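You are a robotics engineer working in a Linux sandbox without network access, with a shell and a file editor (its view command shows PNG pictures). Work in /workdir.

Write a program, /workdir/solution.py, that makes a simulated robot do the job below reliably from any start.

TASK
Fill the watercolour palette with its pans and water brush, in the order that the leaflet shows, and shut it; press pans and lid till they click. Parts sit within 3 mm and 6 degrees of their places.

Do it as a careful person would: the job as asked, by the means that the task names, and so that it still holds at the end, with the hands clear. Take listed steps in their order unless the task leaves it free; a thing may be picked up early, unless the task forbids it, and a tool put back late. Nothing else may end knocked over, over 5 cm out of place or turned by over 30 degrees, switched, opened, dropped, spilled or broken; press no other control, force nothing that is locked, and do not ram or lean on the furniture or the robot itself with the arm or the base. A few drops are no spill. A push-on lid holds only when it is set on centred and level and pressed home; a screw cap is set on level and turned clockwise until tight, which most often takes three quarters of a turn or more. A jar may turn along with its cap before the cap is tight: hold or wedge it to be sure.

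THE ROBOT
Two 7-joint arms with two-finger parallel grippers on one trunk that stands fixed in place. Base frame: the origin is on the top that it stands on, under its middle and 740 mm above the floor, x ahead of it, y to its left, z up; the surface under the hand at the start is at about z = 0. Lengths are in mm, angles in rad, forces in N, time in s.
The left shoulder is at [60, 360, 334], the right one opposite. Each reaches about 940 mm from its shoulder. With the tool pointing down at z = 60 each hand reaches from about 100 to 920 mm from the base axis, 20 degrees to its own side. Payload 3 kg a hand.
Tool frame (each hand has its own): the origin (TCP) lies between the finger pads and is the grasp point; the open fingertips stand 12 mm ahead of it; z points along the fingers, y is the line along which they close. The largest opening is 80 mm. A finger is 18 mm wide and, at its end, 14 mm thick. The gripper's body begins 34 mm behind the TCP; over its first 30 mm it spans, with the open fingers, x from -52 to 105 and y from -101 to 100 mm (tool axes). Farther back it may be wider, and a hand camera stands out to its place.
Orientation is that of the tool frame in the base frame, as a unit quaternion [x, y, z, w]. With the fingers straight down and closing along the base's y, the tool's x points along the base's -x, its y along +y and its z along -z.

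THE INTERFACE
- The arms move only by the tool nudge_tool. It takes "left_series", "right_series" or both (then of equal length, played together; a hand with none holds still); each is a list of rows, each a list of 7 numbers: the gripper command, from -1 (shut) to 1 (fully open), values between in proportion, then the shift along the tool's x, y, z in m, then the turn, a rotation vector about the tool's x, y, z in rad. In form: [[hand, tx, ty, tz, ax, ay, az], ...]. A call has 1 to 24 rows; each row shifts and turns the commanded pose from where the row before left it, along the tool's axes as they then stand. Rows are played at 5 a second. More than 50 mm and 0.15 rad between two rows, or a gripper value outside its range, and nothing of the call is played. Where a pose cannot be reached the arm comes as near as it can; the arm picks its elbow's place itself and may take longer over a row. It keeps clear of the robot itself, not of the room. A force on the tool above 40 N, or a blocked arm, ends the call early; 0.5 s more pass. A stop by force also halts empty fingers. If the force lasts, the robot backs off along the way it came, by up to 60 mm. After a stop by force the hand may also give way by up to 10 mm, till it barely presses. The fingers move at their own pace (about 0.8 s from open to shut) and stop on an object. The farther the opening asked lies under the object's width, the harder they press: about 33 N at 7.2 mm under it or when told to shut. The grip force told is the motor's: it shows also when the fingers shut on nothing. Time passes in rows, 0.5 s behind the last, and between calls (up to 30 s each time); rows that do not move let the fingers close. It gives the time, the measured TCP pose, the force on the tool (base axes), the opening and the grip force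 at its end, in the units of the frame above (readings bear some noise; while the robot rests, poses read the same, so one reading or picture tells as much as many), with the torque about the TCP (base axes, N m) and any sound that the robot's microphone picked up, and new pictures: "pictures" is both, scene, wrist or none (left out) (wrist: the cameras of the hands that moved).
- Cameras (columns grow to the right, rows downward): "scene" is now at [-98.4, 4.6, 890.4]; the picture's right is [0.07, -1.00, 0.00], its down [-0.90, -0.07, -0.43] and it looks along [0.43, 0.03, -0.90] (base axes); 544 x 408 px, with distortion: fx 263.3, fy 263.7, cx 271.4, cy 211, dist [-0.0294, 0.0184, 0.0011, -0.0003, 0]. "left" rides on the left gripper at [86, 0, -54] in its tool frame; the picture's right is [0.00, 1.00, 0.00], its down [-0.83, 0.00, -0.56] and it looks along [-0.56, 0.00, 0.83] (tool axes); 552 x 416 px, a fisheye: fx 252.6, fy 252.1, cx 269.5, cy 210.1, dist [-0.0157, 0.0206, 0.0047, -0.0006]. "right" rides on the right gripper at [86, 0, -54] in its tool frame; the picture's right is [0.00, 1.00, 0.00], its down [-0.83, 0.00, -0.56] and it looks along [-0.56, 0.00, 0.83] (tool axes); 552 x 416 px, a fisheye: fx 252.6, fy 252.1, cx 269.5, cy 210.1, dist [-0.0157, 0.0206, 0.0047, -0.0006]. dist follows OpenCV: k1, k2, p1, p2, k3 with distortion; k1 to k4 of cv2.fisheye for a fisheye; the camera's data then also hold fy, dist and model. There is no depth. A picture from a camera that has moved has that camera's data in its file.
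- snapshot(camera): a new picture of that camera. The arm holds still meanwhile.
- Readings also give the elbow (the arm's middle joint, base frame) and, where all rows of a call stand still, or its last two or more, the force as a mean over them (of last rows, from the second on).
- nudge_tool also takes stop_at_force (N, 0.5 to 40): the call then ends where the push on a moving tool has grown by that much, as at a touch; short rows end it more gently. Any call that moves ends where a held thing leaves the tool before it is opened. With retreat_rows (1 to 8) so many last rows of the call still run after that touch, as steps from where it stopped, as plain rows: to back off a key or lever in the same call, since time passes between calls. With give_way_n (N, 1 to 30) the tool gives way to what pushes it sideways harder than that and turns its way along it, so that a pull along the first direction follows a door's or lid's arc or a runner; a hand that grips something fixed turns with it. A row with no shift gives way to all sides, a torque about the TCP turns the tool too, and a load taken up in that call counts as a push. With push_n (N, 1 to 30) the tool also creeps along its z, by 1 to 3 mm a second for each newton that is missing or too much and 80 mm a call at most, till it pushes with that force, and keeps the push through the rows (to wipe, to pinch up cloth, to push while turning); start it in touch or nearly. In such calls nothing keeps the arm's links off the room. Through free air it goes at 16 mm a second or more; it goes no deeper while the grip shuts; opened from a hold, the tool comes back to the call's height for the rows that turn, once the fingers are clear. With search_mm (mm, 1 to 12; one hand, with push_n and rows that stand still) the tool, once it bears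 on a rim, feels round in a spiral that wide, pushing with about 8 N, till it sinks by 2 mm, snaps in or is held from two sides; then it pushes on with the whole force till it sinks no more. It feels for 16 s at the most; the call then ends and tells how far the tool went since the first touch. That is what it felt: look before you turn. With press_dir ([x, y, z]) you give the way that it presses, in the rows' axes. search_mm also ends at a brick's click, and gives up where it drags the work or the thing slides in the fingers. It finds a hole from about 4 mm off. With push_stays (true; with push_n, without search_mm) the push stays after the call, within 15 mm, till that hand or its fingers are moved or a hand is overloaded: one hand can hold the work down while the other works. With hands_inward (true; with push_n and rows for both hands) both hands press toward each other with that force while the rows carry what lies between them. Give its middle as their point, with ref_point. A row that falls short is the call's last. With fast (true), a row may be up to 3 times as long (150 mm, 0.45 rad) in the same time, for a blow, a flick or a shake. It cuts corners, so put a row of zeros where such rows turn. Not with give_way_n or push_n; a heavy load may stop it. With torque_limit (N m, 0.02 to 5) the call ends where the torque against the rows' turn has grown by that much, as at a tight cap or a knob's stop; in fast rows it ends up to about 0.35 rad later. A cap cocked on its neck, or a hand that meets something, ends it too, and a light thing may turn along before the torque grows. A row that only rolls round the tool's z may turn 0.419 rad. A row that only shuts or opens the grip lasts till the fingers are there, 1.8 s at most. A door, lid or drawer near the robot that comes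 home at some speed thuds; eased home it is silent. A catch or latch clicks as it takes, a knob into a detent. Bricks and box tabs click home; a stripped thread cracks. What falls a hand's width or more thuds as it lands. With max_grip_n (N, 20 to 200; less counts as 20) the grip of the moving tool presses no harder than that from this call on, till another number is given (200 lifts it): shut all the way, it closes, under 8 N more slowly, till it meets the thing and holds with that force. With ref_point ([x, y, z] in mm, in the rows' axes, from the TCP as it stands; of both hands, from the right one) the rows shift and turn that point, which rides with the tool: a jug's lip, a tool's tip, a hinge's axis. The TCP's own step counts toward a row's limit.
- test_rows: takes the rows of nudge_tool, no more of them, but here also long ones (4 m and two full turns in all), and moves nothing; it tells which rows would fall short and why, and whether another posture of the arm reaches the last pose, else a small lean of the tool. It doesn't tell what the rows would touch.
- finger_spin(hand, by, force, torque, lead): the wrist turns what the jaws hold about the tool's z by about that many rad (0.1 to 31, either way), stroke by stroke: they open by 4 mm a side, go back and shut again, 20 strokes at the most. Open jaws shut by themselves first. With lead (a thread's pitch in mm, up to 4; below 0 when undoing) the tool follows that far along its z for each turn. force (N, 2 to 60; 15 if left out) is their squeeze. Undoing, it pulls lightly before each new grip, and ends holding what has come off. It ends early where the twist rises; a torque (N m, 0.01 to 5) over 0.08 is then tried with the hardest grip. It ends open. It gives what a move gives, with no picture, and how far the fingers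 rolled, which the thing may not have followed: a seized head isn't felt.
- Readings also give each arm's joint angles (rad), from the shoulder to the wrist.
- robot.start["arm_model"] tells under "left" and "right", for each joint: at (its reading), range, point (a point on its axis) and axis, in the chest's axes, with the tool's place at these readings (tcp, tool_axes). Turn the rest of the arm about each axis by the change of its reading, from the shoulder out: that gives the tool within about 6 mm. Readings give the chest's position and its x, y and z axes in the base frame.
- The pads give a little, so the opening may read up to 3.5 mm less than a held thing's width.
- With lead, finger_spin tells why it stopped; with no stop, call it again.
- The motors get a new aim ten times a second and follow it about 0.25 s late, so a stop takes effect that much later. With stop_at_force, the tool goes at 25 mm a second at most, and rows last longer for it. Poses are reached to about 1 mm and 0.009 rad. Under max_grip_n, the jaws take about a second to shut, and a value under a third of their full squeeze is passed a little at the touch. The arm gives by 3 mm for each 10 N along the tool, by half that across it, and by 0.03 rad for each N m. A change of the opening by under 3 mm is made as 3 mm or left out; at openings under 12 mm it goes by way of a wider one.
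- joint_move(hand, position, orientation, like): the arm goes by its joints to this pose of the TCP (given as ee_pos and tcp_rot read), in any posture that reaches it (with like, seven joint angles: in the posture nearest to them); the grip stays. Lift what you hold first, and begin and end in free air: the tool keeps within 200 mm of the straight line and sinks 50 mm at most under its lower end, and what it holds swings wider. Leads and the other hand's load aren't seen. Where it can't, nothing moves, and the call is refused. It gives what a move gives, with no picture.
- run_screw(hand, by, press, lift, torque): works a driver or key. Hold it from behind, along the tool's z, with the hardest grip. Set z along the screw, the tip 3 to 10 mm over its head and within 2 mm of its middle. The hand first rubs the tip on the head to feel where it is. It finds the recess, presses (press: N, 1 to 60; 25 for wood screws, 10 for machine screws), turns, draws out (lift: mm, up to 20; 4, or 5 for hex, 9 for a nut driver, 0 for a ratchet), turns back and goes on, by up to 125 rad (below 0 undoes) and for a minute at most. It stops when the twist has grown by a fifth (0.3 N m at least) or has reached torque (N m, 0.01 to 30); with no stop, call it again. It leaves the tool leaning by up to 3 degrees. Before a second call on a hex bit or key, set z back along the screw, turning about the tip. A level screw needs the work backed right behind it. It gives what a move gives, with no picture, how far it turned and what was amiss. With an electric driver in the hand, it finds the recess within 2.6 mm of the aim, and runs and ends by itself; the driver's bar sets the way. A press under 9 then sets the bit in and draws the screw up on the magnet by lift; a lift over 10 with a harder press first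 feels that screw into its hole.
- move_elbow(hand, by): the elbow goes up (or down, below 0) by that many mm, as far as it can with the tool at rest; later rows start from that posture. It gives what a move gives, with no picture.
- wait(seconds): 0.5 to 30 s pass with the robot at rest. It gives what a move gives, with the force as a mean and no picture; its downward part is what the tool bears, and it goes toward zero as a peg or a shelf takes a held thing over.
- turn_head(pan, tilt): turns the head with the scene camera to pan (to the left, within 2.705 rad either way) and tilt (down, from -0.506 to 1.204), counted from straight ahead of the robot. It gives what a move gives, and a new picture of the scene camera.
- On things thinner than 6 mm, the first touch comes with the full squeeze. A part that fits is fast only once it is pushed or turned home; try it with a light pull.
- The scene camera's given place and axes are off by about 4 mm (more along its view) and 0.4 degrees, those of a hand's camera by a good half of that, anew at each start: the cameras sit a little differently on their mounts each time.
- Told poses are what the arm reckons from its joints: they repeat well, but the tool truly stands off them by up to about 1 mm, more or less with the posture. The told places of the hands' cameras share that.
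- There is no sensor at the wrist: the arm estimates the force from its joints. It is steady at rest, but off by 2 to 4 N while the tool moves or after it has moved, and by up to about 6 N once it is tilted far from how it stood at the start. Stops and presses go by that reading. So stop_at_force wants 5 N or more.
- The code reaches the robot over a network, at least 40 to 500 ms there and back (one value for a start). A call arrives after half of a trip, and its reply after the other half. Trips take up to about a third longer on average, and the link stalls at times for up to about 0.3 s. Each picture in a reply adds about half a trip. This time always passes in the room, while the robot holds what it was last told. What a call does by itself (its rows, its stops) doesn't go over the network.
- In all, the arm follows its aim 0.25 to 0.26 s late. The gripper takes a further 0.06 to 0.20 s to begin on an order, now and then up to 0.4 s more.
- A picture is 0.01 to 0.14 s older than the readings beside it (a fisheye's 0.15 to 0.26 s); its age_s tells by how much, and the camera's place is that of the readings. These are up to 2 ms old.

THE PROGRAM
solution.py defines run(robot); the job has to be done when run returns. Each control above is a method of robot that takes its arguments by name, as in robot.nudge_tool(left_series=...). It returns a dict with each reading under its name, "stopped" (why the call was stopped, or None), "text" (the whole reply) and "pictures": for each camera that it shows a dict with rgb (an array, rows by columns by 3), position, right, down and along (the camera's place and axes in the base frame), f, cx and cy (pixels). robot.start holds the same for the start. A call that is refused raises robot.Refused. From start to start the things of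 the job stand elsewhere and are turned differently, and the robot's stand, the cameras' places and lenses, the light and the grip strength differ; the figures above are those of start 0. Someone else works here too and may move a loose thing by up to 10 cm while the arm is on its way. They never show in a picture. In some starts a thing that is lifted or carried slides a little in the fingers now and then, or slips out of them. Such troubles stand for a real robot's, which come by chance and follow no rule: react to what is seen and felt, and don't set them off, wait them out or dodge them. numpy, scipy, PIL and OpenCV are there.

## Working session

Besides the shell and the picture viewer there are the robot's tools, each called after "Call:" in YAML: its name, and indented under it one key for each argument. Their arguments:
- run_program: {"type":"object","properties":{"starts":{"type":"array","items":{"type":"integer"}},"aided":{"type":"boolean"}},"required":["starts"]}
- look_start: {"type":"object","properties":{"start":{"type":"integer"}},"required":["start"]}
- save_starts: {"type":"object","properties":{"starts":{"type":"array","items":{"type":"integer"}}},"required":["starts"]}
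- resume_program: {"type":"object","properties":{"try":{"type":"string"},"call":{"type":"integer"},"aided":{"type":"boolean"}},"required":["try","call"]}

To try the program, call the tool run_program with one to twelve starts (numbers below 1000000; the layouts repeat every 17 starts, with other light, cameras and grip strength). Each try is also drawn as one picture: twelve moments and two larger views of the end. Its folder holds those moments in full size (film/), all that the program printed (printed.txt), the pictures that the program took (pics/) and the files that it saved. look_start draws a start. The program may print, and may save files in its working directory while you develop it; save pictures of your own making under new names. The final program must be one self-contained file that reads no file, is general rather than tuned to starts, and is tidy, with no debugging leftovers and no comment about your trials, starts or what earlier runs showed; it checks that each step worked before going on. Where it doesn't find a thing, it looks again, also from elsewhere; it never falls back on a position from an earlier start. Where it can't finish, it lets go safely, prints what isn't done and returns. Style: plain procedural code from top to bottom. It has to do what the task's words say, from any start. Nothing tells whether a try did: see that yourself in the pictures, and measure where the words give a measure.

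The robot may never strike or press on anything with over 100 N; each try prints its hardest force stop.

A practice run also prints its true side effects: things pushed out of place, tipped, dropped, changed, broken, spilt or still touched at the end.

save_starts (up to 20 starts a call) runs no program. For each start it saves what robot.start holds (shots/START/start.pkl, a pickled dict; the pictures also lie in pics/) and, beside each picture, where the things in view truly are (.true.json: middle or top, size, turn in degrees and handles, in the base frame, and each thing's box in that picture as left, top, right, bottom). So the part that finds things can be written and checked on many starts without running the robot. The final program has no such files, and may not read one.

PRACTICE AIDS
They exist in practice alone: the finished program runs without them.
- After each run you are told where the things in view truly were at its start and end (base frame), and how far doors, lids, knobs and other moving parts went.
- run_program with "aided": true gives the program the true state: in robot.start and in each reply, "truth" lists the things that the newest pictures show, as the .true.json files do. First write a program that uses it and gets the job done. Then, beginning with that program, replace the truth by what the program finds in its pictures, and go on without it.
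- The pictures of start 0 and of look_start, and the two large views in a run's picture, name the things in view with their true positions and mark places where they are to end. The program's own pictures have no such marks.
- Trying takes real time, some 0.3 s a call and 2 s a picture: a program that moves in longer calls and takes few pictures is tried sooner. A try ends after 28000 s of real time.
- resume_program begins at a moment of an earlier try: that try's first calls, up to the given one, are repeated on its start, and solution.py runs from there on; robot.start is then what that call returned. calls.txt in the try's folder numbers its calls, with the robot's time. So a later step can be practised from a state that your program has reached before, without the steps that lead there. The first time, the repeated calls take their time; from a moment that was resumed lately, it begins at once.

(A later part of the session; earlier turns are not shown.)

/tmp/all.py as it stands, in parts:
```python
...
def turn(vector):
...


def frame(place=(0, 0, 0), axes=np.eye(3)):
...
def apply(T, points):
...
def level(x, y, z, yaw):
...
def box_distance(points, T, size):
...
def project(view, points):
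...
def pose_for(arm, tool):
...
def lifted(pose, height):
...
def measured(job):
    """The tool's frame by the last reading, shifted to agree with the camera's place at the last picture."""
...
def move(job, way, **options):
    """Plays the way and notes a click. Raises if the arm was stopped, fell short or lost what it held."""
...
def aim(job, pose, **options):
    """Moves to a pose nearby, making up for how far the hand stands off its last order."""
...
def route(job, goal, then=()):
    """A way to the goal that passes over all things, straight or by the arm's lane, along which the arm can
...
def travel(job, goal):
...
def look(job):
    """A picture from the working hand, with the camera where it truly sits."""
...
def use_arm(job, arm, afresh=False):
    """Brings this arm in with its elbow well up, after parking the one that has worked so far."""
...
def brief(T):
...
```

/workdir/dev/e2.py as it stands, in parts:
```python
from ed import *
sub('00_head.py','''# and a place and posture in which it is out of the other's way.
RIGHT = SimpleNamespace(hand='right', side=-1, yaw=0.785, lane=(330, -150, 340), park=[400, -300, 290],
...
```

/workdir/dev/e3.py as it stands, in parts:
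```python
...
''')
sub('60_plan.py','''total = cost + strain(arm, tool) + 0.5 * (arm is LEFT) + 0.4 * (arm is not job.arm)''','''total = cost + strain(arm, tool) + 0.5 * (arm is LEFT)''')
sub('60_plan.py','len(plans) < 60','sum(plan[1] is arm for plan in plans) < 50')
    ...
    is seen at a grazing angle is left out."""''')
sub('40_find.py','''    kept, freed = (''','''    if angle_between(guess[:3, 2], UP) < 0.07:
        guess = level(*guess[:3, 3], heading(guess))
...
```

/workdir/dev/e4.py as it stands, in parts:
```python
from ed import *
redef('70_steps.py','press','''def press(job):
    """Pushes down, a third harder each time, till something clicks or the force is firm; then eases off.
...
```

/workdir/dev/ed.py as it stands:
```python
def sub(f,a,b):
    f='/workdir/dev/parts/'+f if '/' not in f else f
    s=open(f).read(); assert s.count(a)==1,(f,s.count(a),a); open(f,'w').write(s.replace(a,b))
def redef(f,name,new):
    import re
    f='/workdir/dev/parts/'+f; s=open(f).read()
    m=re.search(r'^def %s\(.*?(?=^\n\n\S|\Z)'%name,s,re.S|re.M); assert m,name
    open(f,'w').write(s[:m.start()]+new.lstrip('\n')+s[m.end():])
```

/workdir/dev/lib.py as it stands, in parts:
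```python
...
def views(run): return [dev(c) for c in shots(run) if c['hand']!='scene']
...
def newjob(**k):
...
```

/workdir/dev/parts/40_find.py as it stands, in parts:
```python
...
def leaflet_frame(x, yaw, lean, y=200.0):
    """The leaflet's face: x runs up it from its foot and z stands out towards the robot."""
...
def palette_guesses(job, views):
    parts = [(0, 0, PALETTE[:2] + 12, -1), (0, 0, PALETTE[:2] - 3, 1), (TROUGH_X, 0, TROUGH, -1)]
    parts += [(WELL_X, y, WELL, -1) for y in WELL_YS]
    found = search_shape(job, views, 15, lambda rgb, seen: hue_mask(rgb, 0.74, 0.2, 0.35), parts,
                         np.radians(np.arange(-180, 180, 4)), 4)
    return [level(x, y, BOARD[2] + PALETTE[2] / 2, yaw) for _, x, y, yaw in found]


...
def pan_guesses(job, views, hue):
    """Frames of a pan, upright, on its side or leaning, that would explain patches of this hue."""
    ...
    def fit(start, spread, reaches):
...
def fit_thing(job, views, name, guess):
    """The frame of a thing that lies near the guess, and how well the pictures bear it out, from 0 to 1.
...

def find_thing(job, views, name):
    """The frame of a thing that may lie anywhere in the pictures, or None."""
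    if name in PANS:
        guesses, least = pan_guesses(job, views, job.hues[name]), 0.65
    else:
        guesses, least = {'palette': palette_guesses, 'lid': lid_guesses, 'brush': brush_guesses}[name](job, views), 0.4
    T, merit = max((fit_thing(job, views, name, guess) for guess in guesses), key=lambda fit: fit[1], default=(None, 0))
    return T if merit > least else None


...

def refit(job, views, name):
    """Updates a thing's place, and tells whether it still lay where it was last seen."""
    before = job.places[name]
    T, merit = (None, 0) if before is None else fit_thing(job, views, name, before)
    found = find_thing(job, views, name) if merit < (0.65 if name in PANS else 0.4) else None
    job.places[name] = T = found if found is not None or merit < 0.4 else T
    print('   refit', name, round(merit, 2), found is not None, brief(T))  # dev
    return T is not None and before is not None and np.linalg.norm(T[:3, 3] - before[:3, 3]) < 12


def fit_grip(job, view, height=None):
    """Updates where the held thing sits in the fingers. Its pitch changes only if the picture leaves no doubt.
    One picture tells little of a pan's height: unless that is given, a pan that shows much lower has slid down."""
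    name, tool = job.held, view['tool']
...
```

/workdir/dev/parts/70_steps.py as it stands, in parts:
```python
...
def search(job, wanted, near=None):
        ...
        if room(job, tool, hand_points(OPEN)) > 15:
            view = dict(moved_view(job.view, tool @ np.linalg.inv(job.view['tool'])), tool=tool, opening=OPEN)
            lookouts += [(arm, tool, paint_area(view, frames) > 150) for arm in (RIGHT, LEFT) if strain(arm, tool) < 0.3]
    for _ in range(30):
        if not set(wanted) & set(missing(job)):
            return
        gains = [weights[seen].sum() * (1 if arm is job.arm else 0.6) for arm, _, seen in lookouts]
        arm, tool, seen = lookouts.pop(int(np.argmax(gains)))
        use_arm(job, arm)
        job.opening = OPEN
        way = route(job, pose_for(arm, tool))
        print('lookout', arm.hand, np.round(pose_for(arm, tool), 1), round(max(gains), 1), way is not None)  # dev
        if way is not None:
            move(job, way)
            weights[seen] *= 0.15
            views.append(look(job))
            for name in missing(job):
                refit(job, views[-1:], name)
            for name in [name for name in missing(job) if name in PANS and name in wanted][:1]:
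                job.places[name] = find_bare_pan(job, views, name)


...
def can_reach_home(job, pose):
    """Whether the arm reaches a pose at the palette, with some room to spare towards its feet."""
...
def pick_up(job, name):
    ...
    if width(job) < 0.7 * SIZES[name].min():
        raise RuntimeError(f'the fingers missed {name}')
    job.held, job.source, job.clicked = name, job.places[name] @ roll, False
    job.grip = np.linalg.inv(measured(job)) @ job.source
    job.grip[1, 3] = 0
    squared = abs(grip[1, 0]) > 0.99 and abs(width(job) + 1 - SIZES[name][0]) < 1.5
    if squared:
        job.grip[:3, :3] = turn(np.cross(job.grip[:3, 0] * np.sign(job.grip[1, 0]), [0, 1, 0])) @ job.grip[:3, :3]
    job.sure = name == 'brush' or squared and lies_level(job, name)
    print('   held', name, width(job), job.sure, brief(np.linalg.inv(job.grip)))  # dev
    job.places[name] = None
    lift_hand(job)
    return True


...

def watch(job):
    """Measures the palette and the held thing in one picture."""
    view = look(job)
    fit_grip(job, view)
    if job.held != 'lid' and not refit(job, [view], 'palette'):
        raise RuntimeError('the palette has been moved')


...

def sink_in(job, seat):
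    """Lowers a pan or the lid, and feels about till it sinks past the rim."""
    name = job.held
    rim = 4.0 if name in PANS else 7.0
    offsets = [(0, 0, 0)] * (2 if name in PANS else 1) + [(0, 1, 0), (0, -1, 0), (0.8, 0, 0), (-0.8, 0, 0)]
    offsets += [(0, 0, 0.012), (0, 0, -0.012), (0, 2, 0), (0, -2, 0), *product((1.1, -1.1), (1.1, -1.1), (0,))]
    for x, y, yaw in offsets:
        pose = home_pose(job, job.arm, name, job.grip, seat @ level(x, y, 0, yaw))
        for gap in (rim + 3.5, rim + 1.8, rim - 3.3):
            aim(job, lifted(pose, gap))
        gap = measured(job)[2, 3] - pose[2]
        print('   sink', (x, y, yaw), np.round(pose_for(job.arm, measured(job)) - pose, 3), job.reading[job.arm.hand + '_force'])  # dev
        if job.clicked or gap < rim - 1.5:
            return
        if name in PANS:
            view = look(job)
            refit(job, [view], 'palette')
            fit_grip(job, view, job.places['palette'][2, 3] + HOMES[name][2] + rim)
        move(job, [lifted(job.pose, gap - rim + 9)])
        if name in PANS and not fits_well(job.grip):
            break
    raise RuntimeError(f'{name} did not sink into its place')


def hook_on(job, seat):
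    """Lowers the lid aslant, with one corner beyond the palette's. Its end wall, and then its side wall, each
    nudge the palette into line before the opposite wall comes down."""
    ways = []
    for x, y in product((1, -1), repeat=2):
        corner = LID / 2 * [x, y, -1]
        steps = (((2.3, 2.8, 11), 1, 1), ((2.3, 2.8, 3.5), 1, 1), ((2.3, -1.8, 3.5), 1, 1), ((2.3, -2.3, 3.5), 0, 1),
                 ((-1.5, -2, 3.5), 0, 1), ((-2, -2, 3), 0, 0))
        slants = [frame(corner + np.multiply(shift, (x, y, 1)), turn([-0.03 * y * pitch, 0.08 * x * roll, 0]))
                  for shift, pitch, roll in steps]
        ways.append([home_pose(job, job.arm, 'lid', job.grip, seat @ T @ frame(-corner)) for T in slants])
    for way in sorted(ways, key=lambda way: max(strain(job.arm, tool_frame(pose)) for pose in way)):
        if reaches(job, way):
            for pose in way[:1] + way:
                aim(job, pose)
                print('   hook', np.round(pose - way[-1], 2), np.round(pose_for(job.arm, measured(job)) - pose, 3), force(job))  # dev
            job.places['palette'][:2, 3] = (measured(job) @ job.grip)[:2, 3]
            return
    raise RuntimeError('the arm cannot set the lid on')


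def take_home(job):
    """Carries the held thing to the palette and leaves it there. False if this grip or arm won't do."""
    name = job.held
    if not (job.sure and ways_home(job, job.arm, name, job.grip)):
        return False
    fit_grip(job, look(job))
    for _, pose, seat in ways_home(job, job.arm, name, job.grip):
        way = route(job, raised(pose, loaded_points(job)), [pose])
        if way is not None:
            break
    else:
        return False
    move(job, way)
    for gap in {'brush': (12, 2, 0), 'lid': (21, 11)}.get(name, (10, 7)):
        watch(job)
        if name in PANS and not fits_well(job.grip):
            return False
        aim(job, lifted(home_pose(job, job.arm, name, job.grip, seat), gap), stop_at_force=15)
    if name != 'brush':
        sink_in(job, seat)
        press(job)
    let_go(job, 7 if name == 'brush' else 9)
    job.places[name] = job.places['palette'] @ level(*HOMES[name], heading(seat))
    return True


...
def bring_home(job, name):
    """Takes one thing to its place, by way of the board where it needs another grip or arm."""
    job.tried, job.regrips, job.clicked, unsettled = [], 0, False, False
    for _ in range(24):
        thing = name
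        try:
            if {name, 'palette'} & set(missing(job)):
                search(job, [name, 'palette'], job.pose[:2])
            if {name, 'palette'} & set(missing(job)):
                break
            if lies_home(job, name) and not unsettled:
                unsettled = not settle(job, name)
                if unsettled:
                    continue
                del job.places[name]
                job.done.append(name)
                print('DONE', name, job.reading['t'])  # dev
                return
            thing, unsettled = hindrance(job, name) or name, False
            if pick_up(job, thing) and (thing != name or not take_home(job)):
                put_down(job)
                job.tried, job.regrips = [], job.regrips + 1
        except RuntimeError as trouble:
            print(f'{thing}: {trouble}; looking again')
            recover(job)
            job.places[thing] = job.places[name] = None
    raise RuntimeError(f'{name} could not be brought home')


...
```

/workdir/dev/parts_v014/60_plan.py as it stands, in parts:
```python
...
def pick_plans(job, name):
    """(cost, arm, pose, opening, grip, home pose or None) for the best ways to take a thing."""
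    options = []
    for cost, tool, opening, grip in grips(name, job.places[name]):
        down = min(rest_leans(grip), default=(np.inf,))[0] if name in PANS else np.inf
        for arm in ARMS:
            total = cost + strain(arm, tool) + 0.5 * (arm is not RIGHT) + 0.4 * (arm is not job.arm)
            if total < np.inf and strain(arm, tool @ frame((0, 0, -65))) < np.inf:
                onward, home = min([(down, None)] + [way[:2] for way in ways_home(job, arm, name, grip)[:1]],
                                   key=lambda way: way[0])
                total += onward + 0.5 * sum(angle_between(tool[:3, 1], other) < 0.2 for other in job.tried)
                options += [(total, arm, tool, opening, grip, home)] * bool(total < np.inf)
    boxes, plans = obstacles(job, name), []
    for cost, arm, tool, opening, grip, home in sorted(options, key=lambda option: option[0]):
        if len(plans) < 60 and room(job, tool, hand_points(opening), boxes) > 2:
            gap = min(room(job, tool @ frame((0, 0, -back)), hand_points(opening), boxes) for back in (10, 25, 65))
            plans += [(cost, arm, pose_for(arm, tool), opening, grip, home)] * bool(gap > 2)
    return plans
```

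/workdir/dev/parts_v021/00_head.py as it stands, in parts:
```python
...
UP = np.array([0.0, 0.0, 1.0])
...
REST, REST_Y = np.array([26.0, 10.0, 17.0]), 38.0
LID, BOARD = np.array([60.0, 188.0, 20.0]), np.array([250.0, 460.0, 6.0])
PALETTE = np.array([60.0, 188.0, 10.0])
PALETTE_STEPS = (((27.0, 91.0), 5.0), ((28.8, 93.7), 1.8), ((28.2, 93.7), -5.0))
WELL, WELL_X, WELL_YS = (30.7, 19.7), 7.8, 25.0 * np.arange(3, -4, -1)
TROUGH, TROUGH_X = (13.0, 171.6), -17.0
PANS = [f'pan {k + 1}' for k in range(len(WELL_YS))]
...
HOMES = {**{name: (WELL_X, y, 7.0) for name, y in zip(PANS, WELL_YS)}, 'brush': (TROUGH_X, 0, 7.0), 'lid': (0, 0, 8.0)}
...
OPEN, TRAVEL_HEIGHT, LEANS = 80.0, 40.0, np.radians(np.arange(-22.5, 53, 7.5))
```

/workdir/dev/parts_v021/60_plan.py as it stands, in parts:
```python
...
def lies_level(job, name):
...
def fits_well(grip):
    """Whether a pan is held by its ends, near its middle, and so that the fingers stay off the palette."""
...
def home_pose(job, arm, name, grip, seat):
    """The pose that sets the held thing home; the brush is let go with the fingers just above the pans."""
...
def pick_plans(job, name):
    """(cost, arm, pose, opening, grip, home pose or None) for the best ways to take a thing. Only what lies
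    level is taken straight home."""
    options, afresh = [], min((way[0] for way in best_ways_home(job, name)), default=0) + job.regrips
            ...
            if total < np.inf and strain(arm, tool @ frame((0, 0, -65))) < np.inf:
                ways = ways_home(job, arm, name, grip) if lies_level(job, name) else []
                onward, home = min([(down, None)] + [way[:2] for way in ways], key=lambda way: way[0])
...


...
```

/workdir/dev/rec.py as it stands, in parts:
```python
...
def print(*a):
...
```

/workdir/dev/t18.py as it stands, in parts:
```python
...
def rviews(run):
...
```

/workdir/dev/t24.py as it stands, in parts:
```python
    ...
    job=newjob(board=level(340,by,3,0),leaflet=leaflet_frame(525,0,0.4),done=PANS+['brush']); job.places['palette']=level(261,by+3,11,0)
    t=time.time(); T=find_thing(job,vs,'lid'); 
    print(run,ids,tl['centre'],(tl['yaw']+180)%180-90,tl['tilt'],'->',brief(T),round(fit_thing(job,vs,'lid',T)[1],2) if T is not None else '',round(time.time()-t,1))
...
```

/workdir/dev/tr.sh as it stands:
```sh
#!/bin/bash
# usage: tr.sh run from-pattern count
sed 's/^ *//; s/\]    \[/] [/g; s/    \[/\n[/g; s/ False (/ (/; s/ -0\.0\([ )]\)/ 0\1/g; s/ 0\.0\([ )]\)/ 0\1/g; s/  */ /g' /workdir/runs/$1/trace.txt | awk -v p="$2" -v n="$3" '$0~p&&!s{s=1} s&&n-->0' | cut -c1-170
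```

```bash
cd /workdir/dev; python - <<'E'
from ed import *
redef('40_find.py','find_thing','''
def find_thing(job, views, name, least):
    """The frame of a thing that may lie anywhere in the pictures, or None if none is borne out this well."""
    if name in PANS:
        guesses, least = pan_guesses(job, views, job.hues[name]), 0.65
    else:
        guesses = {'palette': palette_guesses, 'lid': lid_guesses, 'brush': brush_guesses}[name](job, views)
    T, merit = max((fit_thing(job, views, name, guess) for guess in guesses), key=lambda fit: fit[1], default=(None, 0))
    return T if merit > least else None
''')
redef('40_find.py','refit','''
def refit(job, views, name):
    """Updates a thing's place, and tells whether it still lay where it was last seen. A filled palette that
    does not show is under its lid, and keeps its place."""
    before = job.places[name]
    T, merit = (None, 0) if before is None else fit_thing(job, views, name, before)
    doubtful = merit < (0.4 if name in ('palette', 'brush') else 0.65)
    found = find_thing(job, views, name, max(0.4, merit + 0.05)) if doubtful else None
    T = found if found is not None or merit < 0.4 else T
    job.places[name] = before if T is None and name == 'palette' and 'brush' in job.done else T
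    print('   refit', name, round(merit, 2), found is not None, brief(T))  # dev
    return T is not None and before is not None and np.linalg.norm(T[:3, 3] - before[:3, 3]) < 12
''')
sub('40_find.py','''    return [level(x, y, BOARD[2] + PALETTE[2] / 2, yaw) for _, x, y, yaw in found]''',
'''    return [level(x, y, BOARD[2] + PALETTE[2] / 2, yaw) for _, x, y, yaw in found
            if box_distance((x, y, BOARD[2] / 2), job.board, BOARD) < 10]''')
redef('60_plan.py','lies_level','''
def lies_square(job, name):
    """Whether a thing can go straight home: it lies level and, if it is the lid, lets the palette be seen."""
    T = job.places[name]
    ridge = apply(T, np.outer(np.linspace(-0.5, 0.5, 9), LID * [0, 1, 0]))
    hides = name == 'lid' and box_distance(ridge, job.places['palette'], PALETTE + 99 * UP).min() < LID[0] / 2 - 3
    return name == 'brush' or T[2, 2] > 0.997 and not hides
''')
sub('60_plan.py','if lies_level(job, name) else','if lies_square(job, name) else')
sub('60_plan.py','''Only what lies
    level is taken straight home."""''','''"""''')
sub('60_plan.py','''for the best ways to take a thing. """''','''for the best ways to take a thing."""''')
sub('70_steps.py',"squared and lies_level(job, name)","squared and lies_square(job, name)")
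sub('70_steps.py',"refit(job, views[-1:], name)","refit(job, views[-1 if name in PANS else -3:], name)")
sub('70_steps.py',"(((2.3, 2.8, 11), 1, 1), ((2.3, 2.8, 3.5), 1, 1), ((2.3, -1.8, 3.5), 1, 1), ((2.3, -2.3, 3.5), 0, 1),\n                 ((-1.5, -2, 3.5), 0, 1), ((-2, -2, 3), 0, 0))",
 "(((2, 2.8, 11), 1, 1), ((2, 2.8, 3.5), 1, 1), ((2, -1.8, 3.5), 1, 1), ((2, -2.3, 3.5), 0, 1),\n                 ((-1, -2, 3.5), 0, 1), ((-1.4, -2, 2), 0, 0))")
redef('70_steps.py','sink_in','''
def sink_in(job, seat):
    """Lowers the pan, and feels about till it sinks past the rim of its well."""
    name = job.held
    offsets = [(0, 0, 0), (0, 0, 0), (0, 1, 0), (0, -1, 0), (0.8, 0, 0), (-0.8, 0, 0), (0, 0, 0.012), (0, 0, -0.012),
               (0, 2, 0), (0, -2, 0), *product((1.1, -1.1), (1.1, -1.1), (0,))]
    for x, y, yaw in offsets:
        pose = home_pose(job, job.arm, name, job.grip, seat @ level(x, y, 0, yaw))
        for gap in (RIM + 3.5, RIM + 1.8, RIM - 3.3):
            aim(job, lifted(pose, gap))
        gap = measured(job)[2, 3] - pose[2]
        print('   sink', (x, y, yaw), np.round(pose_for(job.arm, measured(job)) - pose, 3), job.reading[job.arm.hand + '_force'])  # dev
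        if job.clicked or gap < RIM - 1.5:
            return
        view = look(job)
        refit(job, [view], 'palette')
        fit_grip(job, view, job.places['palette'][2, 3] + HOMES[name][2] + RIM)
        move(job, [lifted(job.pose, gap - RIM + 9)])
        if not fits_well(job.grip):
            break
    raise RuntimeError(f'{name} did not sink into its well')
''')
sub('00_head.py',"WELL, WELL_X, WELL_YS = (30.7, 19.7), 7.8, 25.0 * np.arange(3, -4, -1)","WELL, WELL_X, WELL_YS, RIM = (30.7, 19.7), 7.8, 25.0 * np.arange(3, -4, -1), 4.0")
sub('70_steps.py',"""        sink_in(job, seat)
""","""        (hook_on if name == 'lid' else sink_in)(job, seat)
""")
sub('70_steps.py',"'lid': (21, 11)}","'lid': (21, 15)}")
sub('70_steps.py','''        use_arm(job, arm)
        if can_reach_home(job, pose):
            break
    else:
        raise RuntimeError(f'the hand cannot reach the place of {name}')
    job.opening = OPEN
    travel(job, lifted(pose, 35))
''','''        use_arm(job, arm)
        job.opening = OPEN
        way = route(job, lifted(pose, 35), [] if job.clicked else [pose])
        if way is not None:
            break
    else:
        raise RuntimeError(f'the hand cannot reach the place of {name}')
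    move(job, way)
''')
E
sed -i "s/T=find_thing(job,vs,'lid')/T=find_thing(job,vs,'lid',0.4)/" t24.py; cat > t25.py <<'E'
from lib import *
import time
for by,T in ((390,frame((277.8,377.7,28),turn(np.radians([4.3,14.6,0])))),(390,frame((287.8,385.8,24.4),turn(np.radians([2.8,14.7,0]))@turn([0,0,-0.23]))),(390,frame((261.7,396.6,21.1),turn(np.radians([-2,0,0])))),
  (290,frame((288.1,231.6,23.9),turn(np.radians([9.6,13,0]))@turn([0,0,-0.62]))),(140,frame((245,137.7,28),turn(np.radians([0,-14.6,0])))),(390,frame((245,387.7,28),turn(np.radians([0,-14.6,0])))),(240,frame((265,247.7,34),turn(np.radians([0,0,10])))),(390,frame((300,390,22),turn(np.radians([0,10,0]))))):
    job=newjob(board=level(340,by,3,0),leaflet=leaflet_frame(525,0,0.4),done=PANS+['brush'],places={'palette':level(261,by+3,11,0),'lid':T})
    job.rests=[(level(436,by+y,14.5,0),REST) for y in (38,-38)]
    P=pick_plans(job,'lid'); print(by,brief(T),len(P),[(round(p[0],1),p[1].hand,p[2].round(2),p[3],p[5] is None) for p in P[:1]])
E
python t25.py; grep -n "refit(job, \[view\], 'palette')" parts/70_steps.py
```

```text
390 (277.8 377.7 28.0 | 4.3 14.6 yaw 0.0) 50 [(np.float64(3.8), 'right', array([280.57, 376.88,  38.61,   0.08,   0.25,   1.57]), 80, True)]
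390 (287.8 385.8 24.4 | 2.8 14.7 yaw -13.2) 86 [(np.float64(4.0), 'right', array([290.41, 383.27,  36.08,   0.18,   0.22,   1.32]), 80, True)]
390 (261.7 396.6 21.1 | -2.0 0.0 yaw 0.0) 16 [(np.float64(3.9), 'right', array([261.7 , 381.99,  32.62,  -0.03,  -0.  ,   1.57]), 80, True)]
290 (288.1 231.6 23.9 | 9.6 13.0 yaw -35.5) 100 [(np.float64(2.7), 'right', array([290.56, 229.78,  34.47,   0.17,   0.23,   4.09]), 80, True)]
140 (245.0 137.7 28.0 | 0.0 -14.6 yaw 0.0) 78 [(np.float64(2.7), 'right', array([242.23, 137.7 ,  38.64,   0.  ,  -0.25,   1.57]), 80, True)]
390 (245.0 387.7 28.0 | 0.0 -14.6 yaw 0.0) 0 []
240 (265.0 247.7 34.0 | -0.0 0.0 yaw 10.0) 52 [(np.float64(2.4), 'right', array([265.  , 247.7 ,  45.  ,   0.  ,  -0.  ,   1.75]), 80, True)]
390 (300.0 390.0 22.0 | -0.0 10.0 yaw 0.0) 58 [(np.float64(4.1), 'right', array([302.1 , 388.  ,  33.89,   0.13,   0.17,   1.56]), 80, True)]
189:    if job.held != 'lid' and not refit(job, [view], 'palette'):
221:        refit(job, [view], 'palette')
```

```bash
cd /workdir/dev; python - <<'E'
from ed import *
sub('70_steps.py','''        view = look(job)
        refit(job, [view], 'palette')
        fit_grip(job, view, job.places['palette'][2, 3] + HOMES[name][2] + RIM)
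''','''        watch(job, job.places['palette'][2, 3] + HOMES[name][2] + RIM)
''')
sub('70_steps.py','''def watch(job):
    """Measures the palette and the held thing in one picture."""
    view = look(job)
    fit_grip(job, view)
''','''def watch(job, height=None):
    """Measures the palette and the held thing in one picture."""
    view = look(job)
    fit_grip(job, view, height)
''')
sub('70_steps.py',"except RuntimeError as trouble:","except (RuntimeError, job.robot.Refused) as trouble:")
E
./tr.sh 021_start2 'DONE pan 1' 30; echo;  ./tr.sh 021_start6 'DONE pan 6' 22; grep -h 'refit pan' ../runs/021_start2/trace.txt | head -12 | cut -c1-120
```

```text
DONE pan 1 95.2
plan pan 2 right 9.51 [199.3 312.28 20.59 -0.02 0.33 3.25] 45 None
[pic 14 call 83] refit pan 2 0.19 False None
[pic 15 call 91] [pic 16 call 95] [pic 17 call 99] refit palette 0.64 (258.7 190.0 11.4 | 0 0.1 yaw 0.2)
refit lid 0.86 (358.6 190.3 15.6 | 0 -0.2 yaw 0.3)
refit brush 0.77 (435.1 190.7 24.4 | 0.1 0 yaw 0.3)
refit pan 2 0 False None
refit pan 3 0.98 (373.1 69.2 12.1 | 0 0.0 yaw 5.6)
refit pan 4 0.71 (472.6 310.1 9.6 | -0.9 16.7 yaw -54.9)
refit pan 5 0.92 (205.5 -16.0 10.0 | 3.3 -18.6 yaw 156.9)
refit pan 6 0.99 (396.7 322.1 12.2 | 0 0.0 yaw -110.1)
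refit pan 7 0.92 (243.2 46.8 12.2 | 0 0 yaw 70.3)
lookout right [198.9 189.5 128.1 0. -0. 0. ] 200.6 True
[pic 18 call 103] refit pan 2 0 True (197.6 311.9 9.5 | 8.4 -89.7 yaw -84.6)
plan pan 2 right 9.66 [199.58 312.08 19.41 -0.02 0.26 3.23] 45 None
[pic 19 call 109] refit pan 2 0.28 False None
[pic 20 call 117] [pic 21 call 121] [pic 22 call 125] refit palette 0.62 (258.8 190.0 11.4 | 0 0.2 yaw 0.2)
refit lid 0.88 (358.7 190.3 15.4 | 0 -0.2 yaw 0.2)
refit brush 0.7 (435.3 190.8 24.5 | 0.1 0 yaw 0.2)
refit pan 2 0 False None
refit pan 3 0.98 (373.2 69.3 12.2 | 0 0.0 yaw 5.2)
refit pan 4 0.67 (472.5 310.2 9.7 | -0.7 15.8 yaw -54.0)
refit pan 5 0.92 (205.6 -15.7 10.7 | 3.8 -19.3 yaw 157.5)
refit pan 6 0.99 (396.8 322.4 12.1 | 0 0.0 yaw -109.6)
refit pan 7 0.91 (243.3 46.8 12.3 | 0 0 yaw 71.3)
lookout right [198.9 189.5 128.1 0. -0. 0. ] 198.7 True
[pic 23 call 129] refit pan 2 0 True (197.4 312.0 9.5 | 8.3 -89.7 yaw -84.7)
plan pan 2 right 10.01 [199.3 311.5 22.4 0.07 0.25 2.88] 47 None
[pic 24 call 135] refit pan 2 0.27 False None
[pic 25 call 143] [pic 26 call 147] [pic 27 call 151] refit palette 0.71 (259.0 190.0 11.2 | 0.1 0.2 yaw 0.2)

DONE pan 6 397.1
plan pan 7 right 5.34 [199.6 376.48 20.02 0.04 0.39 3.04] 45 None
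[pic 54 call 341] refit pan 7 0 False None
[pic 55 call 349] [pic 56 call 353] [pic 57 call 357] refit palette 0.6 (258.7 193.4 10.9 | 0.2 0.1 yaw -0.1)
refit lid 0.79 (358.2 191.4 14.8 | 0.2 -0.2 yaw -0.1)
refit brush 0.76 (434.4 191.1 23.8 | 0.1 0 yaw 0)
refit pan 7 0 False None
lookout right [197.9 190.8 128. 0. -0. 0. ] 124.2 True
[pic 58 call 361] refit pan 7 0 False None
bare 0.54 (197.9 376.7 9.5 | 9.2 89.5 yaw 84.1)
plan pan 7 right 5.84 [199.87 376.51 20.02 0.04 0.39 3.04] 45 None
[pic 59 call 367] refit pan 7 0 False None
[pic 60 call 375] [pic 61 call 379] [pic 62 call 383] refit palette 0.59 (258.4 193.3 11.0 | 0.2 0.1 yaw -0.2)
refit lid 0.78 (357.8 191.2 14.7 | 0.2 -0.1 yaw -0.3)
refit brush 0.71 (434.4 190.9 23.9 | 0.1 0 yaw -0.2)
refit pan 7 0 False None
lookout right [197.9 190.8 128. 0. -0. 0. ] 123.3 True
[pic 63 call 387] refit pan 7 0 False None
bare 0.54 (198.0 376.9 9.5 | 8.5 89.6 yaw 84.6)
plan pan 7 right 6.34 [199.96 376.71 20.02 0.04 0.39 3.05] 45 None
[pic 64 call 393] refit pan 7 0 False None
[pic 65 call 401] [pic 66 call 405] [pic 67 call 409] refit palette 0.59 (258.8 193.2 10.7 | 0.2 0 yaw -0.2)
   refit pan 1 0 True (362.6 -19.9 12.1 | 0.0 0.0 yaw 78.3)
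   refit pan 2 0 False None
   refit pan 3 0 True (373.2 69.3 12.1 | 0.0 0.0 yaw 5.7)
   refit pan 4 0 True (472.3 309.8 10.1 | -1.0 17.3 yaw -52.9)
   refit pan 5 0 True (205.6 -16.2 9.5 | 4.3 -16.3 yaw 156.2)
   refit pan 6 0 True (397.0 322.2 12.1 | 0.0 0.0 yaw -109.9)
   refit pan 7 0 True (243.5 46.7 12.2 | 0.0 -0.0 yaw 71.2)
      [pic 6 call 32] refit pan 2 0 False None
      [pic 7 call 37] refit pan 2 0 True (197.9 312.3 10.0 | 9.9 -92.9 yaw -84.9)
plan pan 1 right 1.43 [360.61 -19.52  26.03  -0.11  -0.51   2.94] 45 [266.52 266.87  31.96  -0.52  -0.     1.58]    [pic
      [pic 9 call 48] refit pan 1 1.0 False (363.3 -19.5 12.2 | 0.0 -0.0 yaw 78.4)
   refit pan 1 0.6 False (268.7 265.2 18.6 | -0.0 -0.0 yaw -0.4)
```

```bash
cd /workdir/dev; cat > t26.py <<'E'
from t18 import *
ims=[]
for run,i,T,hue in (('021_start2',14,frame((197.9,312.3,10),turn(np.radians([0,-90,0]))),'pan 2'),('021_start2',18,None,'pan 2'),('021_start6',54,None,'pan 7'),('021_start6',58,None,'pan 7')):
    v=rviews(run)[i]
    tr=[t for t in v['truth'] if 'pan' in t['name'] and t['centre'][0]<205 and t['centre'][1]>300]; print(tr, v['eye'].round())
    im=(255*np.clip(v['rgb']/np.percentile(v['rgb'],99.5),0,1)).astype(np.uint8).copy()
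    if tr: cv2.circle(im,tuple(project(v,np.array(tr[0]['centre'],float)).round().astype(int)),2,(0,255,0),-1)
    ims.append(im[::-1,::-1])
Image.fromarray(np.vstack([np.hstack(ims[k:k+2]) for k in range(0,len(ims),2)])).resize((1656,1248),Image.BICUBIC).save('/tmp/o.png')
E
python t26.py
```

```text
[{'name': 'watercolour pan', 'centre': [199.0, 312.0, 10.0], 'size': [19.0, 30.0, 12.0], 'yaw': -175.0, 'tilt': 90, 'foot_top_z': [0.0, 19.0]}] [320. 324. 106.]
[{'name': 'watercolour pan', 'centre': [199.0, 312.0, 10.0], 'size': [19.0, 30.0, 12.0], 'yaw': -175.0, 'tilt': 90, 'foot_top_z': [0.0, 19.0]}] [113. 189. 185.]
[{'name': 'watercolour pan', 'centre': [199.0, 376.0, 10.0], 'size': [19.0, 30.0, 12.0], 'yaw': 174.0, 'tilt': 90, 'foot_top_z': [0.0, 19.0]}] [330. 363.  96.]
[{'name': 'watercolour pan', 'centre': [199.0, 376.0, 10.0], 'size': [19.0, 30.0, 12.0], 'yaw': 174.0, 'tilt': 90, 'foot_top_z': [0.0, 19.0]}] [111. 193. 183.]
```

View /tmp/o.png

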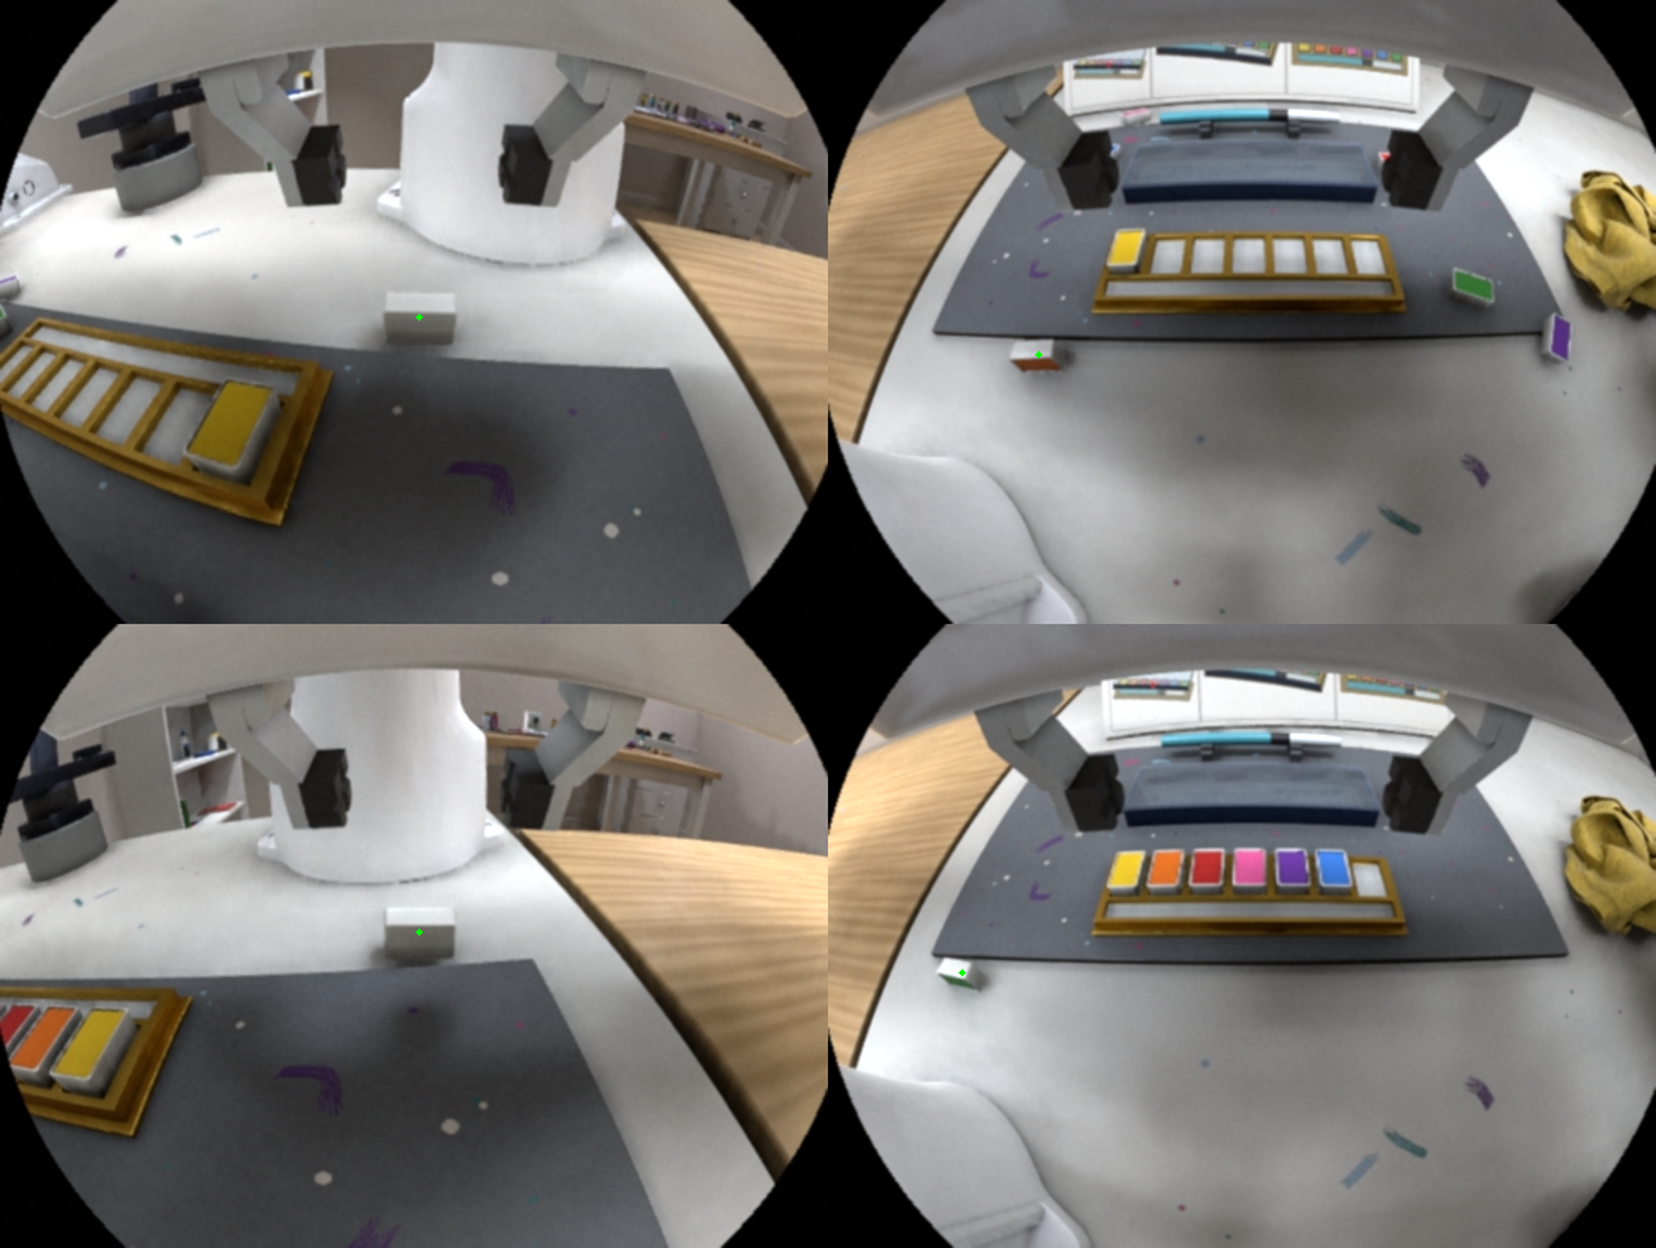

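```bash
cd /workdir/dev; ./tr.sh 021_start6 'DONE pan 6' 200 | grep -v 'refit palette\|refit lid\|refit brush 0.[5-9]* (43' | awk '/plan pan 7 left/{s=1} s' | grep -v '^press\|^$' | head -60; echo; ./tr.sh 021_start2 'DONE pan 1' 400 | awk '/held pan 2/{s=1} s' | head -16
```

```text
plan pan 7 left 6.54 [199.76 376.55 22.94 0.09 0.91 -0.09] 45 None
[pic 84 call 499] refit pan 7 0.53 (198.3 376.7 9.5 | 8.5 89.6 yaw 84.6)
[pic 85 call 502] refit pan 7 0.51 (198.6 376.7 9.5 | 8.5 89.6 yaw 84.6)
held pan 7 29.2 (0.0 13.5 1.8 | 142.5 0 yaw -90.0)
down pan 7 [337.46 42.47 23.01 -0.26 0. -1.58] [pic 86 call 514] refit pan 7 0 False None
refit brush 0.73 (434.0 191.1 24.0 | 0.1 0 yaw -0.1)
refit pan 7 0 False None
lookout right [377.3 -34.7 127.5 0. -0. 1.6] 90.2 True
[pic 90 call 534] refit pan 7 0 False None
bare 0.57 (336.4 29.4 11.9 | 175.0 41.9 yaw 28.3)
plan pan 7 right 12.38 [338.38 29.41 22.48 0.01 0.39 3.12] 34 None
[pic 91 call 539] refit pan 7 0.56 (338.1 30.8 11.9 | -0.7 180.0 yaw -177.6)
[pic 92 call 542] refit pan 7 0.48 (337.9 30.8 11.8 | 22.5 178.5 yaw 167.3)
held pan 7 18.1 (1.9 0 -10.0 | 0.3 -22.4 yaw 0)
down pan 7 [268.22 30.86 27.51 -0. -0.92 3.14] [pic 93 call 553] refit pan 7 0.08 False None
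refit brush 0.74 (434.9 191.0 23.7 | 0.2 0 yaw 0.2)
refit pan 7 0 False None
lookout right [137.5 40.9 127.8 0. -0. 1.6] 111.1 True
[pic 97 call 573] refit pan 7 0 False None
bare 0.57 (272.9 29.3 21.0 | 2.0 90.0 yaw -1.3)
plan pan 7 right 7.1 [272.88 29.26 28.98 -0. -0. 3.12] 34 None
[pic 98 call 578] refit pan 7 0.93 (274.2 31.4 20.9 | 2.6 90.0 yaw -1.7)
[pic 99 call 581] refit pan 7 0.89 (274.1 31.4 20.9 | 2.2 90.1 yaw -1.4)
held pan 7 18.4 (-8.3 0 0.5 | 0 89.9 yaw -179.9)
down pan 7 [311.14 30.74 26.36 -0. -0.92 3.14] [pic 100 call 592] refit pan 7 0.94 (313.4 30.8 12.0 | 0 -0.0 yaw -1.0)
plan pan 7 right 1.23 [313.43 32.77 25.86 -0.52 0.01 1.55] 45 [267.79 119.56 32.03 -0.52 0. 1.57] [pic 101 call 598] refit pan 7 1.0 (314.1 30.3 12.0 | 0 0 yaw -0.9)
[pic 102 call 601] refit pan 7 1.0 (314.0 30.4 11.9 | 0 -0.0 yaw -0.4)
held pan 7 28.9 True (0.0 1.9 13.5 | 150.3 0 yaw 90.0)
[pic 103 call 606] grip pan 7 1.0 40 (0.0 0 0 | 0 0.0 yaw 0)
[pic 104 call 610] grip pan 7 1.0 40 (0.0 0.1 0 | 0.1 0 yaw 0)
[pic 105 call 613] grip pan 7 1.0 40 (-0.0 -0.1 0 | 0 -0.0 yaw 0)
sink (0, 0, 0) [-0.147 0.084 1.979 -0. -0.002 0.002] [2.5, -3.7, 7.0] press [267.9, 118.8, 32.8] [ 1.9 -4.9 10.4] False
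refit pan 7 0.99 (268.0 117.8 18.6 | 0 0 yaw 0)
sits pan 7 (-0.1 -0.2 0.4 | 0 0 yaw 0.2)
DONE pan 7 804.6
plan brush right 0.32 [433.48 191.02 32.03 0. -0.17 1.57] 30 [243.55 193.06 36.46 -0. 0. 1.57] [pic 107 call 635] refit brush 0.84 (434.9 190.6 23.9 | 0 0.0 yaw -0.1)
held brush 10.5 True (0.0 -0.5 7.8 | -179.9 0 yaw 90.0)
[pic 109 call 643] grip brush 0.73 73 (0.0 0.2 -1.0 | -2.1 0 yaw -0.3)
[pic 110 call 647] grip brush 0.49 49 (0.1 0 -0.2 | -0.6 0 yaw 0)
brush: brush does not show where it was gripped; looking again
down brush [433.42 189.62 33.18 0.04 -0.17 1.58] [pic 111 call 656] refit brush 0.83 (434.3 190.6 24.6 | 0.1 0 yaw 0.5)
refit brush 0 True (433.4 191.2 24.3 | 0.9 0 yaw 1.1)
plan brush right 0.82 [431.98 191.07 32.67 0.02 -0.17 1.59] 30 [243.55 193.06 36.46 -0. 0. 1.57] [pic 115 call 679] refit brush 0.84 (434.6 190.6 24.1 | 0.1 0 yaw 0.4)
[pic 116 call 682] refit brush 0.83 (434.7 190.8 24.0 | 0.1 0 yaw 0.3)
held brush 10.5 True (0.0 -0.2 8.5 | 179.9 0 yaw 90.0)
[pic 117 call 687] grip brush 0.72 73 (0.1 0.2 -1.2 | -2.0 0 yaw -0.4)
[pic 118 call 691] grip brush 0.57 57 (-0.0 0 -0.2 | -0.4 0 yaw 0.1)
[pic 119 call 694] grip brush 0.6 61 (-0.1 -0.1 -0.2 | -1.0 0 yaw 0.1)
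[pic 120 call 697] grip brush 0.77 78 (0.1 0 0.1 | 0.8 0 yaw -0.1)
refit brush 0.94 (243.5 193.0 18.5 | 0.1 0 yaw -0.2)
sits brush (0.2 0.6 1.4 | 0.1 -0.1 yaw 0.1)
DONE brush 902.7
held lid 59.4 True (-0.0 0.1 11.1 | 179.8 0 yaw 90.0)
[pic 125 call 723] grip lid 0.61 96 (0.1 0.5 0.4 | -0.4 0 yaw -0.2)
[pic 126 call 727] grip lid 0.85 132 (-0.1 0 0.2 | 0.2 0 yaw 0.1)
[pic 127 call 730] grip lid 0.86 134 (-0.0 0 0 | -0.1 0 yaw 0)
sink (0, 0, 0) [ 0.18 0.087 3.622 -0.002 -0.007 0.002] [1.5, -2.2, 1.5] press [259.9, 190.7, 31.7] [ 1.4 -2.3 0.1] False
sits lid (0.1 -0.2 -1.0 | 0 -0.2 yaw 0)
DONE lid 942.3
The palette is filled and shut.

held pan 2 30.6 (0.7 16.2 -1.7 | 45.7 -15.9 yaw 98.3)
down pan 2 [319.5 -8.26 32.73 -0.79 -0. 1.57] [pic 84 call 453] refit pan 2 0.57 (319.1 -9.3 15.6 | 84.5 31.0 yaw 20.1)
plan pan 2 right 6.12 [319.07 -9.34 23.62 -0. -0. 1.92] 45 None
[pic 85 call 458] refit pan 2 0.96 (319.6 -10.0 15.6 | 84.6 30.9 yaw 20.1)
[pic 86 call 461] refit pan 2 0.92 (319.6 -9.9 15.5 | 84.7 30.5 yaw 19.8)
held pan 2 29.4 (-0.0 7.9 -0.1 | 90.0 0 yaw 90.0)
down pan 2 [279.5 -3.89 22.69 -0.92 -0. 1.57] [pic 87 call 472] refit pan 2 0.94 (279.0 -8.4 12.1 | 0 0.0 yaw 0.1)
plan pan 2 right 1.25 [278.99 -6.4 26.03 -0.52 -0. 1.57] 45 [268.75 242.44 31.87 -0.53 0. 1.57] [pic 88 call 478] refit pan 2 1.0 (279.4 -9.0 12.1 | 0 0 yaw 2.0)
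[pic 89 call 481] refit pan 2 1.0 (279.3 -9.0 12.1 | 0 0 yaw 1.5)
held pan 2 29.1 True (-0.0 2.2 14.1 | 150.0 0 yaw 90.0)
[pic 90 call 486] grip pan 2 1.0 40 (0.0 0.4 0 | 0.1 0 yaw 0)
[pic 91 call 490] grip pan 2 1.0 40 (0.0 -0.1 0 | 0 0.0 yaw 0)
refit palette 0.84 (260.7 190.5 11.1 | -0.2 0.1 yaw 0.1)
[pic 92 call 493] grip pan 2 1.0 40 (0.0 0.1 0 | 0.1 0 yaw 0)
refit palette 0.76 (260.8 190.5 11.2 | -0.1 0 yaw 0.1)
sink (0, 0, 0) [-0.678 0.191 1.438 0.002 -0.008 0.001] [1.2, 1.5, 3.0] press [267.9, 241.6, 34.0] [0.7 1.8 4.7] False
```

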